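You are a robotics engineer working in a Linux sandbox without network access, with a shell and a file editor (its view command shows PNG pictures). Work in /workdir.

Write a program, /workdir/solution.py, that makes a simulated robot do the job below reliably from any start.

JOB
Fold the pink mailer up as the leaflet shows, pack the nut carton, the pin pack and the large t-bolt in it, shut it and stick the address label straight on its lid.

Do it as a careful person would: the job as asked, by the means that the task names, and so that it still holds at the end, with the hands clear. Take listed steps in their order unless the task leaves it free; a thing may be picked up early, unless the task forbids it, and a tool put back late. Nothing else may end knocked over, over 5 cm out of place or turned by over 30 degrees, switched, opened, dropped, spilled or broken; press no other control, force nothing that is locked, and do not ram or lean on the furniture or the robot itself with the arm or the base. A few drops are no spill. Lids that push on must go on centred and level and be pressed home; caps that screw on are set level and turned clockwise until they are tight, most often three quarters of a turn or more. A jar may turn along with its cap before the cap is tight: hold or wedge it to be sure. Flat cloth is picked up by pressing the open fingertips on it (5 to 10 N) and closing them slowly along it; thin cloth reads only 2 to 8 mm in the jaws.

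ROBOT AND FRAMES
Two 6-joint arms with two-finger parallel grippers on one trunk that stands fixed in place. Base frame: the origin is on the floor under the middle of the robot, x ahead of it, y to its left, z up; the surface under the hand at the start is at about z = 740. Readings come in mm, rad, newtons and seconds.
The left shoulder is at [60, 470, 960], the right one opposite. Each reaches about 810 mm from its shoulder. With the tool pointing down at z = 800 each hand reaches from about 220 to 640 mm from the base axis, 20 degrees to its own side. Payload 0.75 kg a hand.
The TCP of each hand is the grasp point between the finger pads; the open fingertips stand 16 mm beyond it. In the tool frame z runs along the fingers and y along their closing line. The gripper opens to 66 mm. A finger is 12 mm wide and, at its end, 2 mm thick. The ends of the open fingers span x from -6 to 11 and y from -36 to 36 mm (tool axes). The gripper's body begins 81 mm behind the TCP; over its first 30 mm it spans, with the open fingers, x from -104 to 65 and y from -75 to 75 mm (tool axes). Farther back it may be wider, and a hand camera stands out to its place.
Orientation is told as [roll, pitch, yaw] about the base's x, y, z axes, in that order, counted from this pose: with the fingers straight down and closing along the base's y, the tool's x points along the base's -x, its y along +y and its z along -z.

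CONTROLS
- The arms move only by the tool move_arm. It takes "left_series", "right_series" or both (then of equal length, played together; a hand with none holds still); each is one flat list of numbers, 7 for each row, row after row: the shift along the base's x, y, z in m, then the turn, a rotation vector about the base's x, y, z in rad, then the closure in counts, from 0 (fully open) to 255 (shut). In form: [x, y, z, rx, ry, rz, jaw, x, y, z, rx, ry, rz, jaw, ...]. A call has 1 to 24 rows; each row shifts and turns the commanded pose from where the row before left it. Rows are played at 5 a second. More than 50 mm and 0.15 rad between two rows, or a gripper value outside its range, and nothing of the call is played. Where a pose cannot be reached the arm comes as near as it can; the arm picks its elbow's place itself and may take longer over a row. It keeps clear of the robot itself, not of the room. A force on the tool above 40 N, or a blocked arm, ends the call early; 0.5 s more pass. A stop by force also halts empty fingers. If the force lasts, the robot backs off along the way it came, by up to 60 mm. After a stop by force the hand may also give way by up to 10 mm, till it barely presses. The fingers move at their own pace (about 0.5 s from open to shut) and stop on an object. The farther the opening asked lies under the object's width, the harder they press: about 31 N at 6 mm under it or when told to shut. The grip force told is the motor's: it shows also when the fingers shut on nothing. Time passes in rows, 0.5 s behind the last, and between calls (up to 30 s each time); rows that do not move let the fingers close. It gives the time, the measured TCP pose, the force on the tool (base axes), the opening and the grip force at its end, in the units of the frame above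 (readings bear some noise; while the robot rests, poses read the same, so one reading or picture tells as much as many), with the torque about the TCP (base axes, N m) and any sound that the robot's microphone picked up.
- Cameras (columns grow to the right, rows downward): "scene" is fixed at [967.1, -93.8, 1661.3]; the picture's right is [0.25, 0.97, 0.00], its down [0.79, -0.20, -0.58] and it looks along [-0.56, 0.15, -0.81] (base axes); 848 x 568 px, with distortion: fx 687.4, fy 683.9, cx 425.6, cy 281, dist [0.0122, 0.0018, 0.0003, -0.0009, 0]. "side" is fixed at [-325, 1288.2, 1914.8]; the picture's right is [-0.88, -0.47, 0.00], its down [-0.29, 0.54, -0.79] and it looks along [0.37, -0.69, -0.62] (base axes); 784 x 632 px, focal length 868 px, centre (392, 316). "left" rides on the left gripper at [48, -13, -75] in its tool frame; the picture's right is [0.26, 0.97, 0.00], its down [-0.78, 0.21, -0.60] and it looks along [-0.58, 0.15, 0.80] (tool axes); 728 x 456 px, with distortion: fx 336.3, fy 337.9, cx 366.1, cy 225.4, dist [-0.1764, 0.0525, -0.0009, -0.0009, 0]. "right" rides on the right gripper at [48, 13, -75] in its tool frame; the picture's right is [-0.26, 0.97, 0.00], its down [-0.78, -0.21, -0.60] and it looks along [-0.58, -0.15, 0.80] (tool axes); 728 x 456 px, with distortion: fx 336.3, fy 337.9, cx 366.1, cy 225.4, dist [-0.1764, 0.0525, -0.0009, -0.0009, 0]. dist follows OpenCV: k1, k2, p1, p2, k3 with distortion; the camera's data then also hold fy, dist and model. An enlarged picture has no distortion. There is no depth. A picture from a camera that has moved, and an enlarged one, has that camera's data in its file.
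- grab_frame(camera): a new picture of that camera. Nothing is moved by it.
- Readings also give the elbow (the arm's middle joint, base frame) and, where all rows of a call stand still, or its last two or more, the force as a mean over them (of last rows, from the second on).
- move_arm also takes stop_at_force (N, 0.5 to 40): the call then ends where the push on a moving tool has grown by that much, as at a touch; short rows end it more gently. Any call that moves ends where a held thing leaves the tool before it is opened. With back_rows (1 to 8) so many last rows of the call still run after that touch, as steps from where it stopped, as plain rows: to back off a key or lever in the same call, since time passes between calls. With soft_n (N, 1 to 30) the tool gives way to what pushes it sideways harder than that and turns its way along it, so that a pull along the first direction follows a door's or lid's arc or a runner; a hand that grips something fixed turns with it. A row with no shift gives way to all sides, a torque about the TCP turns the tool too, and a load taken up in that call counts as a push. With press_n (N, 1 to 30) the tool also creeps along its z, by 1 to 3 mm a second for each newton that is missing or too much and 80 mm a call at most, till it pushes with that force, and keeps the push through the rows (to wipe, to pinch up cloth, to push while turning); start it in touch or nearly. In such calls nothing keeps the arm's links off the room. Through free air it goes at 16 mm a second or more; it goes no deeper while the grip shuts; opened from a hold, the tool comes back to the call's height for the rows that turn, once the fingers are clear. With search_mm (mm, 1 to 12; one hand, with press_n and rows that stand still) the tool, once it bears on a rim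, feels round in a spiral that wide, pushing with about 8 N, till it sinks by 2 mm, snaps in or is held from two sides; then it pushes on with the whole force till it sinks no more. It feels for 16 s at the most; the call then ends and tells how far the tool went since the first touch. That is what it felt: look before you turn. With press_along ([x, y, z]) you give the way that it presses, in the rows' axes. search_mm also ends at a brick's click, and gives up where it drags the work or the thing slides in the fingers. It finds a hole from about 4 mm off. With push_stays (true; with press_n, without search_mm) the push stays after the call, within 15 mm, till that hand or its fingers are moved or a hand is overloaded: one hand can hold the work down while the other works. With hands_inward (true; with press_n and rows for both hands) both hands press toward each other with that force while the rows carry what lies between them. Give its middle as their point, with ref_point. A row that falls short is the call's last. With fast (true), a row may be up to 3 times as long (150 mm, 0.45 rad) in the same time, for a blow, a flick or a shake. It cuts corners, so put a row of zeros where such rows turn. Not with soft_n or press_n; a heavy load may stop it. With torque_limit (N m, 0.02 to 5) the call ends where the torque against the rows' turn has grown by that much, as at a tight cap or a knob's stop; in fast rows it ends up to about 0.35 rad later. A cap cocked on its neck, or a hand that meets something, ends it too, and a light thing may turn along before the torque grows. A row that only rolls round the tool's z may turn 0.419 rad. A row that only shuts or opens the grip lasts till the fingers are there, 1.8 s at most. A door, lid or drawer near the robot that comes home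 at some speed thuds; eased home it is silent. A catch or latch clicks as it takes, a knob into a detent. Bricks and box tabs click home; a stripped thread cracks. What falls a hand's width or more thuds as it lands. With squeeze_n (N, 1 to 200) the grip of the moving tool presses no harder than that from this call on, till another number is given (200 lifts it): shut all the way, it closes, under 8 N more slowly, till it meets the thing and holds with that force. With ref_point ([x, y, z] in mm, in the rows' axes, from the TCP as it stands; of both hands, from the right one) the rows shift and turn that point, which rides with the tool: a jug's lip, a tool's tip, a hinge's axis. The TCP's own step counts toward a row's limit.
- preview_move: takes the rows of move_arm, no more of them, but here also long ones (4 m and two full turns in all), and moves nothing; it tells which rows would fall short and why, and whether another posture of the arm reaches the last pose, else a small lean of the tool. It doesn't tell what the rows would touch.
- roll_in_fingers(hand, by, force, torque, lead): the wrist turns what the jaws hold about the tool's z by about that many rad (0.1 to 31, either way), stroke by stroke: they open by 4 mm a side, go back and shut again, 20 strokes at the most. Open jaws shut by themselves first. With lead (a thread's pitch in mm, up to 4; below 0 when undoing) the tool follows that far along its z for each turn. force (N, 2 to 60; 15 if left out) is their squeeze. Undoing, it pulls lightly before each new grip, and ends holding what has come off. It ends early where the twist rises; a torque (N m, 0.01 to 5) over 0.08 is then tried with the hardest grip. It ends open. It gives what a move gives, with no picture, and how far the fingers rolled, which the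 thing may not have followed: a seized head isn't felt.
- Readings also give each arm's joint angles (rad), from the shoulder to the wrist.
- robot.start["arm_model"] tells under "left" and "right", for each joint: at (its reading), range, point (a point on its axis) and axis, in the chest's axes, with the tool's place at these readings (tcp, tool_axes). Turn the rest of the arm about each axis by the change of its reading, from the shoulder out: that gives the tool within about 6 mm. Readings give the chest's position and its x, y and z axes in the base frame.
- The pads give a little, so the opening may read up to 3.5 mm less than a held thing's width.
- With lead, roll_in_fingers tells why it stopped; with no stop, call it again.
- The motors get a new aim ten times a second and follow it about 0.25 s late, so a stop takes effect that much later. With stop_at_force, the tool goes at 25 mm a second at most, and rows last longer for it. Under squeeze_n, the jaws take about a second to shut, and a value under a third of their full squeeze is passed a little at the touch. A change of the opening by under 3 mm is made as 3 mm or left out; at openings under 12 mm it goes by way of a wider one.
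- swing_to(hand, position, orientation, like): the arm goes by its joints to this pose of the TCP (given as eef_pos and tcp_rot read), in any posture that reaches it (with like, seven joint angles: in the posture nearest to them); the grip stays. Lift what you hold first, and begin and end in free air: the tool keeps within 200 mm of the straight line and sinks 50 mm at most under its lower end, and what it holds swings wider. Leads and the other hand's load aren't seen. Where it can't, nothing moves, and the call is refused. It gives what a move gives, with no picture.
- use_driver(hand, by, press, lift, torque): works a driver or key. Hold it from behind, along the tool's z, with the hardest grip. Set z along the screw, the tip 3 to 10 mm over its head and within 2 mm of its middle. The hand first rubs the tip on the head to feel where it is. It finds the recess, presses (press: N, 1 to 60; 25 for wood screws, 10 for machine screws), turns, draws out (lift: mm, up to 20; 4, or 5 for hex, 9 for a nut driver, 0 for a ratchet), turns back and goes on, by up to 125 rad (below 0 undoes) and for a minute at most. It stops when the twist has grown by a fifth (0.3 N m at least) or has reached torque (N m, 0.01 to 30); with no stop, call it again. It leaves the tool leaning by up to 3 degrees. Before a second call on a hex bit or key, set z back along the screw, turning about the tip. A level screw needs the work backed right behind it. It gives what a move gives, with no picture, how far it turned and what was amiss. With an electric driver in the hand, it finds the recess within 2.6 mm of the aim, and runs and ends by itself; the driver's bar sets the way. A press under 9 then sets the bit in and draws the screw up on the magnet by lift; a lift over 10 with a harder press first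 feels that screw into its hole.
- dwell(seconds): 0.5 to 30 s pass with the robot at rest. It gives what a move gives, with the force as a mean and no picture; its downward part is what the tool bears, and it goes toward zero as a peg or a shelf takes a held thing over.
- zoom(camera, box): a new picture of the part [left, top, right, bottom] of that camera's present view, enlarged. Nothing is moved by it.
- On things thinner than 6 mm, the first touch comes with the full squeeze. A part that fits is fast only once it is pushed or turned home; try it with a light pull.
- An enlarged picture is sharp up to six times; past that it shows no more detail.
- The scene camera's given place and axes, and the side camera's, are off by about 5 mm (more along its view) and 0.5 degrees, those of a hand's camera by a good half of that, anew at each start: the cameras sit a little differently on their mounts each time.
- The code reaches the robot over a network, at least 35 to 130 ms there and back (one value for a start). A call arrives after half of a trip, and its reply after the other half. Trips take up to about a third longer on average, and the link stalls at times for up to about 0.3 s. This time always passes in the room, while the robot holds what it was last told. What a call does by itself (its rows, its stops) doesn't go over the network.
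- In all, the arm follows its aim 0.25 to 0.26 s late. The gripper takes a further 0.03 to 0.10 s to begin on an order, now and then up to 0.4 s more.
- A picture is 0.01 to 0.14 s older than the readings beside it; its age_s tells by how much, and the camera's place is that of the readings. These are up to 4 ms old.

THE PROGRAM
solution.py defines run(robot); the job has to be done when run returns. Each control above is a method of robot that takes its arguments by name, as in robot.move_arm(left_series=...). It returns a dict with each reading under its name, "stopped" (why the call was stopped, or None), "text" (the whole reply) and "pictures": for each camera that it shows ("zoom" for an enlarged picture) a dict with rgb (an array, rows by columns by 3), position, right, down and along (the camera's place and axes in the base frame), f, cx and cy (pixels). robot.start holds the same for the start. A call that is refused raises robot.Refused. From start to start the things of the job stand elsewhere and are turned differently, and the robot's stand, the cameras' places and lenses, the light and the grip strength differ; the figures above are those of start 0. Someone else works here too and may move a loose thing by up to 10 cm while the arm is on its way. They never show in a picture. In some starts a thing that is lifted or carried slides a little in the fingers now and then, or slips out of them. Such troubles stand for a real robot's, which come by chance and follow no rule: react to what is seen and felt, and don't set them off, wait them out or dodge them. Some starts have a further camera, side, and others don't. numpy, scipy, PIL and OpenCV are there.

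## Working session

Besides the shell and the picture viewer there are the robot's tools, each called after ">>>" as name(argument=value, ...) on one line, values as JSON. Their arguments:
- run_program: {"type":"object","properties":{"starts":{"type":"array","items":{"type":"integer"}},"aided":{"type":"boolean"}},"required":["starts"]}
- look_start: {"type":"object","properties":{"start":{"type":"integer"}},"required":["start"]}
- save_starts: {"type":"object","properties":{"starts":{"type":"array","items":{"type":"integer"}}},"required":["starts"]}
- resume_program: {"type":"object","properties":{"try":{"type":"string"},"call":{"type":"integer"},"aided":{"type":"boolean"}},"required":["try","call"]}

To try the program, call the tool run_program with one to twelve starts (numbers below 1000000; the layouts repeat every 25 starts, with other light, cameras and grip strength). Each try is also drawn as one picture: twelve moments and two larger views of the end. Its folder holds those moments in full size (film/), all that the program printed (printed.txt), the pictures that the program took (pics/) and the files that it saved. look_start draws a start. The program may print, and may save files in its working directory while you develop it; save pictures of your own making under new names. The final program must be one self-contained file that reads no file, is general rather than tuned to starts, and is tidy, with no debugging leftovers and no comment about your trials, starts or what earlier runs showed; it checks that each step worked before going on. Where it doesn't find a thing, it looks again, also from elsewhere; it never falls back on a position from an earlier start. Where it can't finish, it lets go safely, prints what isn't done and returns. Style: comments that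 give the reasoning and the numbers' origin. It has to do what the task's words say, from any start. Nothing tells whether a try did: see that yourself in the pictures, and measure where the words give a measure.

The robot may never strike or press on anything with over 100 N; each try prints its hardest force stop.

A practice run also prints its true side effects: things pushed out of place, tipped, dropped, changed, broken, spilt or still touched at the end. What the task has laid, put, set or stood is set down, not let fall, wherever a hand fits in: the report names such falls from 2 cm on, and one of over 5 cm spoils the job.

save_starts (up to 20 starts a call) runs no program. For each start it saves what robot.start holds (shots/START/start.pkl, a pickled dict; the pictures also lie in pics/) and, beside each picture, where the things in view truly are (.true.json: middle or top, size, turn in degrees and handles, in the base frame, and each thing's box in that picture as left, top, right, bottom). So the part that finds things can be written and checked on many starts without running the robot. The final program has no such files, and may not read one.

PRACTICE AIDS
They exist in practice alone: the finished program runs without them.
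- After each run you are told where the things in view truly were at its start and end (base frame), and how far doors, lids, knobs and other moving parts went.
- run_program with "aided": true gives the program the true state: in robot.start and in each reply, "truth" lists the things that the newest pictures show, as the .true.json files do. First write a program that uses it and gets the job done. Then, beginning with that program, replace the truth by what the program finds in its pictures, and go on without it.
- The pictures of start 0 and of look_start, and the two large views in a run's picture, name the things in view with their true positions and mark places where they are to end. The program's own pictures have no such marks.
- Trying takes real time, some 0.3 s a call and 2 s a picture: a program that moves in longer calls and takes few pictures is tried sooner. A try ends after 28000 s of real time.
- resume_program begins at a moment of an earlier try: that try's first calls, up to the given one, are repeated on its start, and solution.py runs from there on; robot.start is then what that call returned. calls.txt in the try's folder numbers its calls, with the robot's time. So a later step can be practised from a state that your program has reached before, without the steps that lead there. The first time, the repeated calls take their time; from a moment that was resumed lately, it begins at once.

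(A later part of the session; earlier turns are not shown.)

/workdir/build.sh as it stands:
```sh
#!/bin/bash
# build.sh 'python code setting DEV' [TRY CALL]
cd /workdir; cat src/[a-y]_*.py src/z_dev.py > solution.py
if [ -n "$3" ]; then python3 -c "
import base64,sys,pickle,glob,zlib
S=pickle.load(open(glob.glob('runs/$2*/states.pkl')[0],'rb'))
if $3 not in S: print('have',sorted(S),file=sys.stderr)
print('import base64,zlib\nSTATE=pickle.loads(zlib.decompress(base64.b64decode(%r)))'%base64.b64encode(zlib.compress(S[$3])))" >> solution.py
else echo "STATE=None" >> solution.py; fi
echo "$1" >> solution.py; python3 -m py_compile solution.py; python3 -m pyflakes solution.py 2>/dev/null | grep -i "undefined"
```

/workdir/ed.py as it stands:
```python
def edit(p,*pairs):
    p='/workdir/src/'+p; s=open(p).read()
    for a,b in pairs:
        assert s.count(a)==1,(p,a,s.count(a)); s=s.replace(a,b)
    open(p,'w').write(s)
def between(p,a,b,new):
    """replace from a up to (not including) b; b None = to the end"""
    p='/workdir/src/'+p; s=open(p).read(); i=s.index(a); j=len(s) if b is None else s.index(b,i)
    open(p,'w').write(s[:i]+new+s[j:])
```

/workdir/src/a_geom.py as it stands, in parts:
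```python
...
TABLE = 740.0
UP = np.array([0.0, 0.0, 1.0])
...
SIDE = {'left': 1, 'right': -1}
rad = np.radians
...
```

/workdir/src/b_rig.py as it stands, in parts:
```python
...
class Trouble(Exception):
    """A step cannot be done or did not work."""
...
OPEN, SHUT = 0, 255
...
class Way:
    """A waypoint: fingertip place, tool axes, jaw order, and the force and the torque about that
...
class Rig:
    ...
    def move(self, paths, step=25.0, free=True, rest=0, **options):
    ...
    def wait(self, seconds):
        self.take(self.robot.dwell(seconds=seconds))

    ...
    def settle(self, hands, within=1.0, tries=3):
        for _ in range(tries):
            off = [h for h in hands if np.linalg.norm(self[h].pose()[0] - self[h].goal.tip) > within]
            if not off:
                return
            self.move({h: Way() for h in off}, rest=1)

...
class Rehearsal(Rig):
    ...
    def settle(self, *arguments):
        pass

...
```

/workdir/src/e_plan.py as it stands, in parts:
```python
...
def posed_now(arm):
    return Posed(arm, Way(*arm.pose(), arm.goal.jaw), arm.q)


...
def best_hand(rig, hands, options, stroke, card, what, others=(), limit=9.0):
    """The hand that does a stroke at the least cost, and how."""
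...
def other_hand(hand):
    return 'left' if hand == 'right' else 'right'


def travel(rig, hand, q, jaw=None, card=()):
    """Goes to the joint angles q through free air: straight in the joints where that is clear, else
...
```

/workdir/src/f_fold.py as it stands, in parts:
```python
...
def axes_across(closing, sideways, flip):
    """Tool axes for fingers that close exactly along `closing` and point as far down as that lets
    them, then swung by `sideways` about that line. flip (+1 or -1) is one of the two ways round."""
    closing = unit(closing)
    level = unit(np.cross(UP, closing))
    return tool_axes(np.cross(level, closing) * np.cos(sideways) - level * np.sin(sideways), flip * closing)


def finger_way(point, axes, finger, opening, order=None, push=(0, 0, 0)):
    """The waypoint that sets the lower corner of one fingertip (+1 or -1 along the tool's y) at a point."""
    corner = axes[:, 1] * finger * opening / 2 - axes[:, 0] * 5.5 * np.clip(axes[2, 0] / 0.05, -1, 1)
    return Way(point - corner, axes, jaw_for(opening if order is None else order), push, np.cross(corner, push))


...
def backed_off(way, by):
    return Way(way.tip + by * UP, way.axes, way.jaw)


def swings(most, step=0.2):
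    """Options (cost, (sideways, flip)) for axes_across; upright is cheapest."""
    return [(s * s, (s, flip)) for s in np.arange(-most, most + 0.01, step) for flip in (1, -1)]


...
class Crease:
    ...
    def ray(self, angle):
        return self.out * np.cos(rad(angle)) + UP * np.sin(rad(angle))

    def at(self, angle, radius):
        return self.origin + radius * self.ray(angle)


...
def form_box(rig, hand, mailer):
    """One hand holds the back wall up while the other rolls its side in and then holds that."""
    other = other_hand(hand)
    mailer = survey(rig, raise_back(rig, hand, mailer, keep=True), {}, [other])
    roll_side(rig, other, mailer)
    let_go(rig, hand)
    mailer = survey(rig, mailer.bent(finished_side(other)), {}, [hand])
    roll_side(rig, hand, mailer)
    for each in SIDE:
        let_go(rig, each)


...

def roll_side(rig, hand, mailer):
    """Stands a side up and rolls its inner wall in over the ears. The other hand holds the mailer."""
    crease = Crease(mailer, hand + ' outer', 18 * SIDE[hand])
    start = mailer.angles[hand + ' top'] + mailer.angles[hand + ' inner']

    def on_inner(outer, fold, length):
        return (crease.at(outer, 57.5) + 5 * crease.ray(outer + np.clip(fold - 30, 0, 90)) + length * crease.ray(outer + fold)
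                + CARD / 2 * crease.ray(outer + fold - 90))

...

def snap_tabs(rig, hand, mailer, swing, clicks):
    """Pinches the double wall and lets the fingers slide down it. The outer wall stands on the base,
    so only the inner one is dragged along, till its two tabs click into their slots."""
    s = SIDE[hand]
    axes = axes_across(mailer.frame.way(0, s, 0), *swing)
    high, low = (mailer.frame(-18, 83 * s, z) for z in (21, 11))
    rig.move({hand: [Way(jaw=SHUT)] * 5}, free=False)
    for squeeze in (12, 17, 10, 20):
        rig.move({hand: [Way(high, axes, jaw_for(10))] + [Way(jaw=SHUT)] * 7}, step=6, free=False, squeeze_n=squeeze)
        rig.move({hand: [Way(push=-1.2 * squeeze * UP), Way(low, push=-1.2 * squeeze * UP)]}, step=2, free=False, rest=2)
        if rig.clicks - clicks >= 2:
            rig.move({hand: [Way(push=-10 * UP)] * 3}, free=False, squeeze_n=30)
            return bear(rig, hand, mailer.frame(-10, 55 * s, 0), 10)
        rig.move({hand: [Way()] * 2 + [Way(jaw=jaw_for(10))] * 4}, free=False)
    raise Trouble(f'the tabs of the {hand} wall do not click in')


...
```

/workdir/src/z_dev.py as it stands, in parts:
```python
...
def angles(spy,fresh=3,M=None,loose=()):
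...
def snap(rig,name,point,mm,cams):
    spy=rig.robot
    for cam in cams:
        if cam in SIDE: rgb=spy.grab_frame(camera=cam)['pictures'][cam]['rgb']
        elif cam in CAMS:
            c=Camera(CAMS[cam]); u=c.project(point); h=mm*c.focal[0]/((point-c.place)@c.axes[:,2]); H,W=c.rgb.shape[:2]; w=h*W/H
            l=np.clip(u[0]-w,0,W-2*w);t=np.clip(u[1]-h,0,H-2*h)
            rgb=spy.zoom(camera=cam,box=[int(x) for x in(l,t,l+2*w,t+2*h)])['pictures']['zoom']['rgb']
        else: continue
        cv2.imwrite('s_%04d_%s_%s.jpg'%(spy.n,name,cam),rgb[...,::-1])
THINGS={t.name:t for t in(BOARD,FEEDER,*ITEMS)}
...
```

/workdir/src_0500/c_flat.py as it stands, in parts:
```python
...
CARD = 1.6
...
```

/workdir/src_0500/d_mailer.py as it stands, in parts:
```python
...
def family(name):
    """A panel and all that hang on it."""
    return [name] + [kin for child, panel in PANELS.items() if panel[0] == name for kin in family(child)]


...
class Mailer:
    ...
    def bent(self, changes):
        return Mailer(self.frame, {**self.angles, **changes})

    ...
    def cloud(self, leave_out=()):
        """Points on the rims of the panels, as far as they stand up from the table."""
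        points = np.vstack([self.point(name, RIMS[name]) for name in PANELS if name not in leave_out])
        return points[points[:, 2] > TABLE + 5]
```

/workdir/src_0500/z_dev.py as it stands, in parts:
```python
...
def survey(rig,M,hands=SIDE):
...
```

View /workdir/v/a.png

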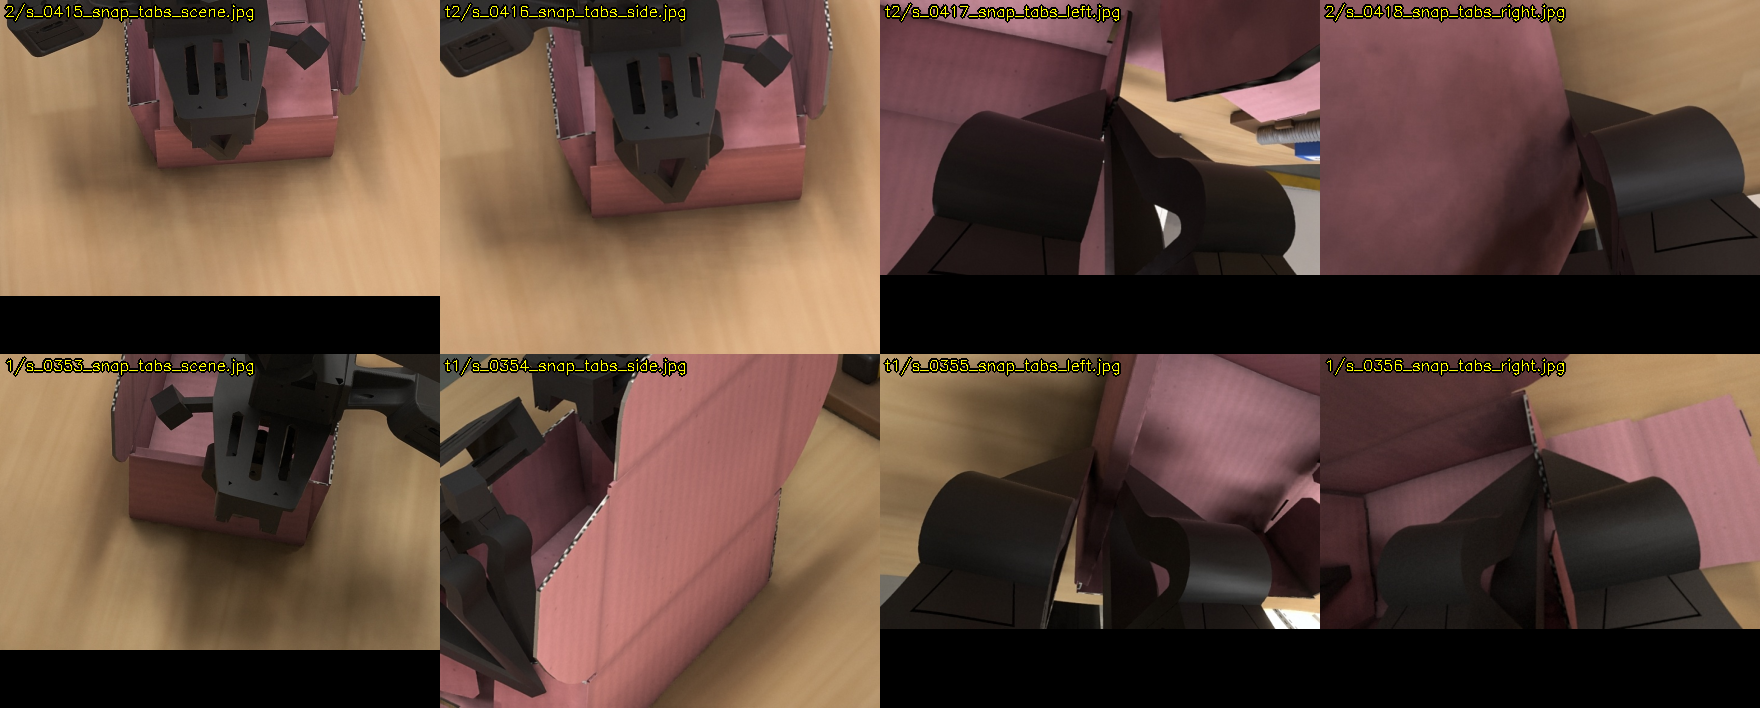

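```bash
cd /workdir && python3 - <<'E'
from ed import *
between('f_fold.py',"def roll_side(rig, hand, mailer):","def snap_tabs(",'''class Side(Crease):
    """A side in cross-section: the outer wall, the 5 mm wide top and the inner wall."""

    def __init__(self, mailer, hand):
        super().__init__(mailer, hand + ' outer', 18 * SIDE[hand])
        self.mailer, self.hand = mailer, hand
        self.outer, self.top, self.inner = (mailer.angles[f'{hand} {part}'] for part in ('outer', 'top', 'inner'))

    def on_inner(self, outer, top, inner, length):
        """A point on the outside of the inner wall."""
        slope = outer + top + inner
        return self.at(outer, 57.5) + 5 * self.ray(outer + top) + length * self.ray(slope) + CARD / 2 * self.ray(slope - 90)

    def way(self, swing, finger, point, opening, lean, order=None, push=(0, 0, 0)):
        """finger is 1 for the outer one and -1 for the inner one; the hand leans outward."""
        return finger_way(point, axes_across(self.ray(-lean), *swing), finger * swing[1], opening, order, push)

    def begin(self, rig, stroke):
        """Chooses a swing for the stroke and brings the hand to its start."""
        hand = self.hand
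        card = self.mailer.cloud(family(hand + ' outer') + [hand + ' front ear', hand + ' back ear'])
        _, plan = best_hand(rig, [hand], swings(0.4, 0.1), stroke, card, hand + ' wall', [posed_now(rig[other_hand(hand)])], 12)
        travel(rig, hand, plan.poses[0].q, plan.poses[0].way.jaw, self.mailer.cloud())
        return plan.option


def stand_side(rig, hand, mailer):
    """Lifts a side by its raised edge, pinches it and holds it upright till it stays half up."""
    side = Side(mailer, hand)
    edge = side.on_inner(side.outer, side.top, side.inner, 57)

    def ways(swing):
        lift = [side.way(swing, 1, edge - min(12, edge[2] - TABLE - 4) * UP + 7 * side.out, 66, 15)]
        lift += [side.way(swing, 1, side.on_inner(side.outer + (32 - side.outer) * t, 5 * t, side.inner + (45 - side.inner) * t, 57) - 13 * UP,
                          66, 15 - 5 * t, push=-(4.5 - 3 * t) * side.out) for t in np.linspace(0, 1, 9)]
        grip = [side.way(swing, 1, side.on_inner(32, 5, 45, 44), opening, 8) for opening in (44, 22, CARD)] + [Way(jaw=SHUT)] * 4
        stand = [side.way(swing, 1, side.on_inner(a, 0, np.interp(a, (32, 90), (50, 3)), 43), CARD, np.interp(a, (32, 90), (8, 0)), 0)
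                 for a in np.linspace(38, 90, 8)]
        leave = [side.way(swing, 1, side.on_inner(*at), opening, lean) for *at, opening, lean in
                 ((84, 0, 3, 43, 24, 0), (70, 0, 8, 48, 40, 4), (50, 0, 15, 58, 40, 8))]
        return lift, grip, stand, leave + [backed_off(leave[-1], 35)]

    def stroke(swing):
        lift, _, stand, leave = ways(swing)
        return [backed_off(lift[0], 60), lift[0], lift[-1], stand[-1], leave[-1]]

    lift, grip, stand, leave = ways(side.begin(rig, stroke))
    rig.move({hand: lift[0]}, step=12, squeeze_n=10)
    rig.settle([hand], 1.5, 2)
    rig.move({hand: lift[1:] + grip}, step=12, free=False)
    rig.move({hand: stand}, step=12, free=False)
    rig.wait(6)
    rig.move({hand: leave}, step=20, free=False)


def roll_side(rig, hand, mailer):
    """Pushes a side that stands half up against the ears and rolls its inner wall in over them.
    The tabs reach their slots only if the first of the two creases at the top takes its whole right
    angle. A push far from them bends the second one, so the finger keeps close till the first is bent."""
    side = Side(mailer, hand)
    edge = side.on_inner(side.outer, side.top, side.inner, 57)
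    near, inner = 11, min(side.inner, 30)

    def ways(swing):
        start = edge + 22 * side.out
        come = [side.way(swing, -1, start + UP * (z - start[2]), 40, 12) for z in (edge[2] + 25, TABLE + 72)]
        roll = [side.way(swing, -1, side.on_inner(outer, 3, inner, near), 40, lean) for outer, lean in ((75, 16), (90, 20))]
        for top, bend, length, lean in ((15, 30, near, 22), (30, 30, near, 24), (45, 30, near, 26), (60, 30, near, 26),
                                        (75, 30, near, 26), (90, 30, near, 25), *[(100, 33, near, 24)] * 8,
                                        (98, 47, 18, 18), (95, 62, 27, 12), (92, 77, 36, 6), (90, 88, 42, 2)):
            point, fold = side.on_inner(90, top, bend, length), top + bend
            opening = ((side.origin - point) @ side.out + CARD / 2 + np.interp(fold, (45, 90), (20, 0))) / np.cos(rad(lean))
            # A crease yields to about 75 N mm. Past the level, the outer finger takes the sideways part.
            normal = 75 / (length + 5) * side.ray(180 + fold)
            push = normal[2] * UP + min(normal @ side.out, -1.5) * side.out
            roll.append(side.way(swing, -1, point, opening, lean, push=push))
        return come, roll

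    def stroke(swing):
        come, roll = ways(swing)
        return [*come, *roll[1:9:2], *roll[-3::2]]

    swing = side.begin(rig, stroke)
    come, roll = ways(swing)
    rig.move({hand: come[1]}, step=15, squeeze_n=40)
    rig.settle([hand], 1.5, 2)
    clicks = rig.clicks
    for way in roll[:9] + [roll[9:-4]] + roll[-4:]:
        rig.move({hand: way}, step=10, free=False)
    snap_tabs(rig, hand, mailer, swing, clicks)


def close_side(rig, hand, mailer):
    """Stands a side up and rolls it in. The other hand holds the mailer."""
    outer, top, inner = (f'{hand} {part}' for part in ('outer', 'top', 'inner'))
    for _ in range(4):
        if mailer.angles[outer] > 30:
            return roll_side(rig, hand, mailer)
        stand_side(rig, hand, mailer)
        mailer = survey(rig, mailer.bent({outer: 46, top: 3, inner: 22}), {outer: (-3, 66), inner: (0, 60)}, [hand])
    raise Trouble(f'the {hand} side does not stay up')


''')
edit('f_fold.py',("    roll_side(rig, other, mailer)\n","    close_side(rig, other, mailer)\n"),("    roll_side(rig, hand, mailer)\n    for each","    close_side(rig, hand, mailer)\n    for each"))
edit('z_dev.py',("        cv2.imwrite('s_%04d_%s_%s.jpg'","        cv2.imwrite('s_%04d_%s_%s.jpg'"))
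E
cat src/d_see.py | sed -n 1,120p
```

```text
# ---------------------------------------------------------------------------------------------
# Seeing the mailer: its model is moved and bent till it covers the pink of the pictures and its
# edges lie on theirs.
# ---------------------------------------------------------------------------------------------
def colours(rgb, blur):
    """Logarithms of brightness, of magenta against green and of blue against red. Shade shifts only
    the first. In any light the second is about 0.37 on the card and 0 or less on all else."""
    r, g, b = np.log(cv2.GaussianBlur(rgb.astype(np.float32), (0, 0), blur) + 6).transpose(2, 0, 1)
    return np.dstack([(r + g + b) / 3, r + b - 2 * g, b - r])


def panel_map():
    """The number of the panel at each millimetre of the blank, counted from u = -130 and v = -220."""
    numbers = np.full((440, 420), -1, np.int16)
    for i, panel in enumerate(PANELS.values()):
        cv2.fillPoly(numbers, [np.round(np.add(panel[3], (130, 220))).astype(np.int32)], i)
    return numbers


def panel_edges(step=4.0):
    """Short pieces of all the panels' outlines: panel number, middle, and half the piece as a vector."""
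    pieces = []
    for i, panel in enumerate(PANELS.values()):
        ends = along_lines(panel[3], step)
        half = (np.roll(ends, -1, 0) - ends) / 2
        # The pieces lie on the two faces of the card by turns.
        face = CARD * (np.arange(len(ends)) % 2)
        pieces.append(np.column_stack([np.full(len(ends), i), ends + half, face, half, 0 * face]))
    pieces = np.vstack(pieces)
    return pieces[:, 0].astype(int), pieces[:, 1:4], pieces[:, 4:]


PANEL_MAP = panel_map()
EDGE_PANEL, EDGE_MIDDLE, EDGE_HALF = panel_edges()
CORNERS = [flat(panel[3]) for panel in PANELS.values()]


class Sight:
    """A picture prepared for comparing with the model of the mailer. Scores are in mm of edge."""

    def __init__(self, camera, near):
        self.camera = camera = camera.plain()
        self.scale = camera.focal[0] / np.linalg.norm(near - camera.place)
        light, magenta, _ = colours(camera.rgb, 1.2).transpose(2, 0, 1)
        # The robot is black, and what it hides counts neither way.
        self.pink = (np.clip((magenta - 0.19) / 0.08, -1, 1) * np.clip((light - 3.3) / 0.9, 0.15, 1))[::2, ::2].copy()
        self.slopes = {}

    def silhouette(self, mailer):
        mask = np.zeros(self.pink.shape, np.uint8)
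        corners = self.camera.project(np.vstack([mailer.point(*each) for each in zip(PANELS, CORNERS)]))
        corners = np.round(8 * corners.clip(-3000, 3000)).astype(np.int32)
        for polygon in np.split(corners, np.cumsum([len(c) for c in CORNERS])[:-1]):
            cv2.fillPoly(mask, [polygon], 1, shift=4)
        return mask

    def overlap(self, mailer):
        """4 square millimetres of pink under the model weigh as much as 1 mm of edge."""
        mask = self.silhouette(mailer)
        return cv2.mean(self.pink, mask)[0] * cv2.countNonZero(mask) / self.scale ** 2

    def share(self, mailer):
        """Of what the model covers and the robot does not hide: 1 if all is pink, -1 if nothing is."""
        under = self.pink[self.silhouette(mailer) > 0]
        return under.sum() / (np.abs(under).sum() + 2000 * self.scale ** 2 / 4 * 0.1)

    def edges(self, mailer, blur):
        """For each piece of edge: the length of it that is in sight, and how sharp an edge lies there (0 to 1)."""
        if blur not in self.slopes:
            c = colours(self.camera.rgb, max(blur * self.scale, 0.7)) * np.float32((1, 1.5, 0.7))
            self.slopes[blur] = [cv2.Sobel(c, -1, *d) * np.float32(max(blur * self.scale, 1) / 8) for d in ((1, 0), (0, 1))]
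        axes, origin = map(np.array, zip(*map(mailer.placing, PANELS)))
        middle = origin[EDGE_PANEL] + np.einsum('nij,nj->ni', axes[EDGE_PANEL], EDGE_MIDDLE)
        half = np.einsum('nij,nj->ni', axes[EDGE_PANEL], EDGE_HALF)
        eye = np.einsum('pi,pij->pj', self.camera.place - origin, axes)[:, None]
        rays = (middle - self.camera.place) @ axes
        reach = (CARD / 2 - eye[..., 2]) / (rays[..., 2] + 1e-9)
        u, v = ((eye[..., k] + reach * rays[..., k] + shift).clip(0, 419).astype(int) for k, shift in ((0, 130.5), (1, 220.5)))
        hidden = ((PANEL_MAP[v, u] == np.arange(len(PANELS))[:, None]) & (reach < 0.9995)).any(0)
        pixels = self.camera.project(middle)
        along = self.camera.project(middle + half) - pixels
        length = np.linalg.norm(along, axis=1) + 1e-6
        c, s = (along / length[:, None]).T[..., None]
        dx, dy = (sample(slope, pixels[None])[0] for slope in self.slopes[blur])
        across, lengthwise = (((dy * c - dx * s) ** 2).sum(1), ((dx * c + dy * s) ** 2).sum(1))
        sharp = np.sqrt(across) / (np.sqrt(across) + 3 * np.sqrt(lengthwise) + 0.08)
        return np.where(hidden | np.isnan(sharp), 0, 2 * length / self.scale), np.nan_to_num(sharp)

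    def score(self, mailer, blur):
        length, sharp = self.edges(mailer, blur)
        return 0.25 * self.overlap(mailer) + length @ (sharp - 0.15)


def moved(mailer, x):
    """The mailer shifted by x[0] and x[1] and turned by x[2], which is in mm at a radius of 100 mm."""
    return Mailer(Frame(*(mailer.frame.origin[:2] + x[:2]), mailer.frame.yaw + x[2] / 100), mailer.angles)


def climb(score, count, step, fine):
    """Where a score of `count` numbers is highest, from zeros on."""
    simplex = step * np.vstack([np.zeros(count), np.eye(count)])
    return minimize(lambda x: -score(x), simplex[0], method='Nelder-Mead',
                    options=dict(initial_simplex=simplex, xatol=fine, fatol=np.inf, maxfev=40 * count)).x


def fit_mailer(cameras, mailer, loose):
    """The mailer as the pictures show it. `loose` gives the range of each angle that is not known."""
    sights = [Sight(camera, mailer.frame(0, 0, 40)) for camera in cameras]

    def score(m, blur):
        return sum(sight.score(m, blur) for sight in sights)

    def scan(m):
        for name, (low, high) in loose.items():
            m = max((m.bent({name: a}) for a in np.arange(low, high + 0.1, 3)), key=lambda m: score(m, 1.6))
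        return m

    def cover(m, step):
```

```bash
cd /workdir && ./build.sh "DEV.update(snap=('roll_side','snap_tabs'),cams=('scene',),mm=80,stop='pack')" 055_start1 326
```

```text
(no output)
```

>>> resume_program(try="055_start1", call=326, aided=true)

```text
start 1: the program ran to its end; ended at 836 s after 108 calls; force stops 0; side effects: none; picture: runs/056_start1/film.png
truly, at the start (base frame, mm): pink mailer middle [387.0, -165.0, 741.0], turned -108.0 degrees; nut carton middle [470.0, 222.0, 760.0], turned -10.0 degrees; pink mailer inside top [391.0, -166.0, 742.0], turned -108.0 degrees; pin pack middle [400.0, 230.0, 761.0], turned -10.0 degrees; large t-bolt middle [538.0, 210.0, 760.0], turned -10.0 degrees; address label middle [389.0, -475.0, 815.0], turned -61.0 degrees; pink mailer front wall middle [309.0, -140.0, 741.0], turned to 0.0 degrees (shut 90.0, open 0.0); pink mailer right front ear middle [277.0, -242.0, 741.0], turned to -0.0 degrees (shut 90.0, open 0.0); pink mailer right outer wall middle [352.0, -274.0, 741.0], turned to -0.0 degrees (shut 90.0, open 0.0); pink mailer left front ear middle [343.0, -38.0, 741.0], turned to -0.0 degrees (shut 90.0, open 0.0); pink mailer right wall top middle [342.0, -304.0, 741.0], turned to 0.0 degrees (shut 90.0, open 0.0); pink mailer left outer wall middle [422.0, -55.0, 741.0], turned to -0.0 degrees (shut 90.0, open 0.0); pink mailer back wall middle [465.0, -190.0, 741.0], turned to -0.0 degrees (shut 90.0, open 0.0); pink mailer right inner wall middle [333.0, -333.0, 741.0], turned to 0.0 degrees (shut 90.0, open 0.0); pink mailer right back ear middle [431.0, -291.0, 741.0], turned to 0.0 degrees (shut 90.0, open 0.0); pink mailer left wall top middle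 [432.0, -26.0, 741.0], turned to 0.0 degrees (shut 90.0, open 0.0)
truly, at the end (base frame, mm): pink mailer middle [396.0, -54.0, 741.0], turned -92.0 degrees; nut carton middle [470.0, 222.0, 760.0], turned -10.0 degrees; pink mailer inside top [400.0, -54.0, 742.0], turned -92.0 degrees; pin pack middle [400.0, 230.0, 761.0], turned -10.0 degrees; large t-bolt middle [538.0, 210.0, 760.0], turned -10.0 degrees; address label middle [389.0, -475.0, 815.0], turned -61.0 degrees; pink mailer left wall top middle [400.0, 68.0, 789.0], turned to 34.4 degrees (shut 90.0, open 0.0); pink mailer right inner wall middle [390.0, -230.0, 751.0], turned to 17.8 degrees (shut 90.0, open 0.0); pink mailer left inner wall middle [399.0, 41.0, 801.0], turned to 73.3 degrees (shut 90.0, open 0.0); pink mailer right wall top middle [391.0, -200.0, 741.0], turned to 0.5 degrees (shut 90.0, open 0.0); pink mailer right front ear middle [359.0, -134.0, 771.0], turned to 95.3 degrees (shut 90.0, open 0.0); pink mailer left outer wall middle [400.0, 50.0, 764.0], turned to 51.7 degrees (shut 90.0, open 0.0); pink mailer left front ear middle [365.0, 31.0, 771.0], turned to 88.8 degrees (shut 90.0, open 0.0); sample board middle [470.0, 222.0, 749.0], turned -10.0 degrees; pink mailer right outer wall middle [392.0, -169.0, 741.0], turned to 0.3 degrees (shut 90.0, open 0.0); pink mailer right back ear middle [449.0, -141.0, 777.0], turned to 87.3 degrees (shut 90.0, open 0.0)
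truly, parts that move: pink mailer front wall turns from 90 (shut) to 0 (open) degrees: 0 at the start, 0 to 142.2 on the way, 82 at the end; pink mailer right front ear turns from 90 (shut) to 0 (open) degrees: -0 at the start, -8.9 to 172 on the way, 95.3 at the end; pink mailer right outer wall turns from 90 (shut) to 0 (open) degrees: -0 at the start, -0.1 to 0.6 on the way, 0.3 at the end; pink mailer left front ear turns from 90 (shut) to 0 (open) degrees: -0 at the start, -8.9 to 172 on the way, 88.8 at the end; pink mailer right wall top turns from 90 (shut) to 0 (open) degrees: 0 at the start, 0 to 2.2 on the way, 0.5 at the end; pink mailer left outer wall turns from 90 (shut) to 0 (open) degrees: -0 at the start, -0.1 to 90.6 on the way, 51.7 at the end; pink mailer back wall turns from 90 (shut) to 0 (open) degrees: -0 at the start, -0 to 89 on the way, 44.5 at the end; pink mailer right inner wall turns from 90 (shut) to 0 (open) degrees: 0 at the start, 0 to 43.3 on the way, 17.8 at the end
[414] form the box: the tabs of the left wall do not click in
[434] giving up the mailer does not look as it should
end: call 434 t 833 cpu 8 retries [] last form the box
```

```bash
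cd /workdir; cut -c1-170 runs/056*/log.txt
```

```text
 326 == form the box 1
     plan back r ([-1.68, 44.0, -1.0], 0.3) ([-10.0, 110.0, 0.35, 0.0, 3.93], 0.1)
 343  722s seen (395.7 -57.7 0.4) true (393 -56 1) t0 lbe=98/94 rfe=91/95 rbe=98/89 sh [0.94]
     plan left wall l ([0.1, -1.0], 0.3)
 354  754s seen (395.1 -57.0 0.4) true (394 -56 1) t0 lbe=98/94 lo=45/? li=3/? rfe=91/95 rbe=98/89 sh [0.88]
     plan left wall l ([0.1, -1.0], 0.6)
 357     roll_side 1790 true (394 -55 1) t0 front=78 li=21 rfe=95 ri=17 l dP [-2.5  2.6 -2.1] F [ 1. -0.  2.] op 39.2
 361     roll_side 1794 true (394 -55 1) t0 lbe=94 lo=72 lt=3 li=24 rfe=95 l dP [ 0.3 -0.  -1.9] F [-4.  5.  1.] op 39.2
 363     roll_side 1794 true (394 -55 1) t0 lbe=94 lt=3 li=24 rfe=95 l dP [ 2.2 -1.3 -1.4] F [-4.  5.  2.] op 39.2
 365     roll_side 1794 true (393 -56 1) t0 lbe=95 lt=17 li=40 rfe=95 l dP [ 1.5 -0.7 -3.1] F [-4.  8.  4.] op 31.0
 367     roll_side 1794 true (393 -56 1) t0 lbe=98 lt=28 li=40 rfe=95 l dP [ 0.5 -0.6 -1.5] F [ 4. -4.  1.] op 27.4
 369     roll_side 1794 true (393 -56 1) t0 lbe=96 lt=38 li=41 rfe=95 l dP [ 0.2  1.  -0.5] F [1. 1. 6.] op 23.8
 371     roll_side 1794 true (393 -56 1) t0 lfe=96 lbe=94 lt=67 li=41 rfe=95 l dP [ 0.7 -2.3 -3.1] F [-4.  7.  6.] op 18.0
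 373     roll_side 1794 true (393 -56 1) t0 lfe=95 lbe=94 lt=66 li=47 rfe=95 l dP [ 0.7 -2.1 -0.5] F [ 5. -4.  2.] op 18.4
 375     roll_side 1794 true (393 -56 1) t0 lfe=94 lbe=94 lt=64 li=64 rfe=95 l dP [ 0.4 -2.2 -0.5] F [-1.  4.  7.] op 18.4
 377     roll_side 1794 true (393 -56 1) t0 lfe=93 lbe=94 lt=61 li=80 rfe=95 l dP [ 0.4 -2.7 -0.9] F [-3.  5.  7.] op 16.2
 379     roll_side 1794 true (393 -56 1) t0 lbe=94 lt=61 li=84 rfe=95 l dP [-1.1 -1.1 -2.1] F [ 5. -5.  0.] op 15.8
 381     roll_side 1794 true (393 -55 1) t0 lfe=93 lbe=94 lt=60 rfe=95 l dP [-0.4 -2.4 -1. ] F [-4.  6.  5.] op 17.3
 383     roll_side 1794 true (393 -56 1) t0 lbe=94 lt=57 li=101 rfe=95 l dP [ 1.  -1.8  0.4] F [-5.  8.  6.] op 17.3
 385     roll_side 1794 true (393 -56 2) t0 lt=57 li=112 rfe=95 l dP [ 2.3 -2.1  2.1] F [-5.  9.  6.] op 12.6
   ! call 386 stopped in row 1 (left hand): the held thing left the tool; the commanded pose is now the measured one
 388     roll_side 1794 true (392 -57 2) t0 lt=59 li=118 rfe=95 l dP [-0.2 -3.3  1.3] F [  7. -10.  -1.] op 7.6
 390     snap_tabs 1815 true (392 -56 2) t0 lt=60 li=118 rfe=95 l dP [-0.2 -1.5  1.9] F [-4.  5.  2.] op 5.4
 392     snap_tabs 1817 true (392 -55 2) t0 lt=56 li=123 rfe=95 l dP [ 0.8 -0.8 -0.6] F [-3.  5.  1.] op 5.4
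 394     snap_tabs 1818 true (392 -55 2) t0 lt=59 li=120 rfe=95 l dP [-1.1 -0.2 -2.3] F [ 3. -4. 17.] op 5.8
 396     snap_tabs 1822 true (392 -54 1) t0 lt=56 li=120 rfe=95 l dP [-0.7  0.4 -1.6] F [-2.  3.  2.] op 9.4
 398     snap_tabs 1817 true (394 -55 1) t0 lt=55 li=123 rfe=95 l dP [ 0.5 -1.3 -1.7] F [ 5. -7.  0.] op 5.4
 400     snap_tabs 1818 true (393 -54 1) t0 lt=59 li=120 rfe=95 l dP [ 0.1 -0.2  4.7] F [-2.  2. 29.] op 5.4
 402     snap_tabs 1822 true (394 -56 1) t0 lt=57 li=119 rfe=95 l dP [ 1.1 -1.5  0.1] F [-3.  4.  4.] op 10.4
 404     snap_tabs 1817 true (393 -52 1) t0 lt=57 li=122 rfe=95 l dP [-2.3  1.8 -4.6] F [ 2. -4.  0.] op 5.8
 406     snap_tabs 1818 true (393 -53 1) t0 lt=59 li=120 rfe=95 l dP [-1.5  1.5 -4.5] F [ 0. -1. 14.] op 5.8
 408     snap_tabs 1822 true (395 -54 0) t0 lt=55 li=120 rfe=95 l dP [-0.2 -0.6 -0.3] F [-1.  1. -3.] op 9.7
 410     snap_tabs 1817 true (394 -53 0) t1 lt=55 li=124 rfe=95 l dP [-2.2  1.5 -5.4] F [ 5. -9.  0.] op 5.4
 412     snap_tabs 1818 true (393 -52 0) t0 lt=59 li=120 rfe=95 l dP [-2.5  3.2 -0.6] F [-2.  3. 31.] op 5.4
 414     snap_tabs 1822 true (396 -54 0) t0 lt=56 li=119 rfe=95 l dP [ 0.7 -1.9 -0.9] F [-4.  6.  3.] op 10.4
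>> form the box: the tabs of the left wall do not click in
>> giving up the mailer does not look as it should
```

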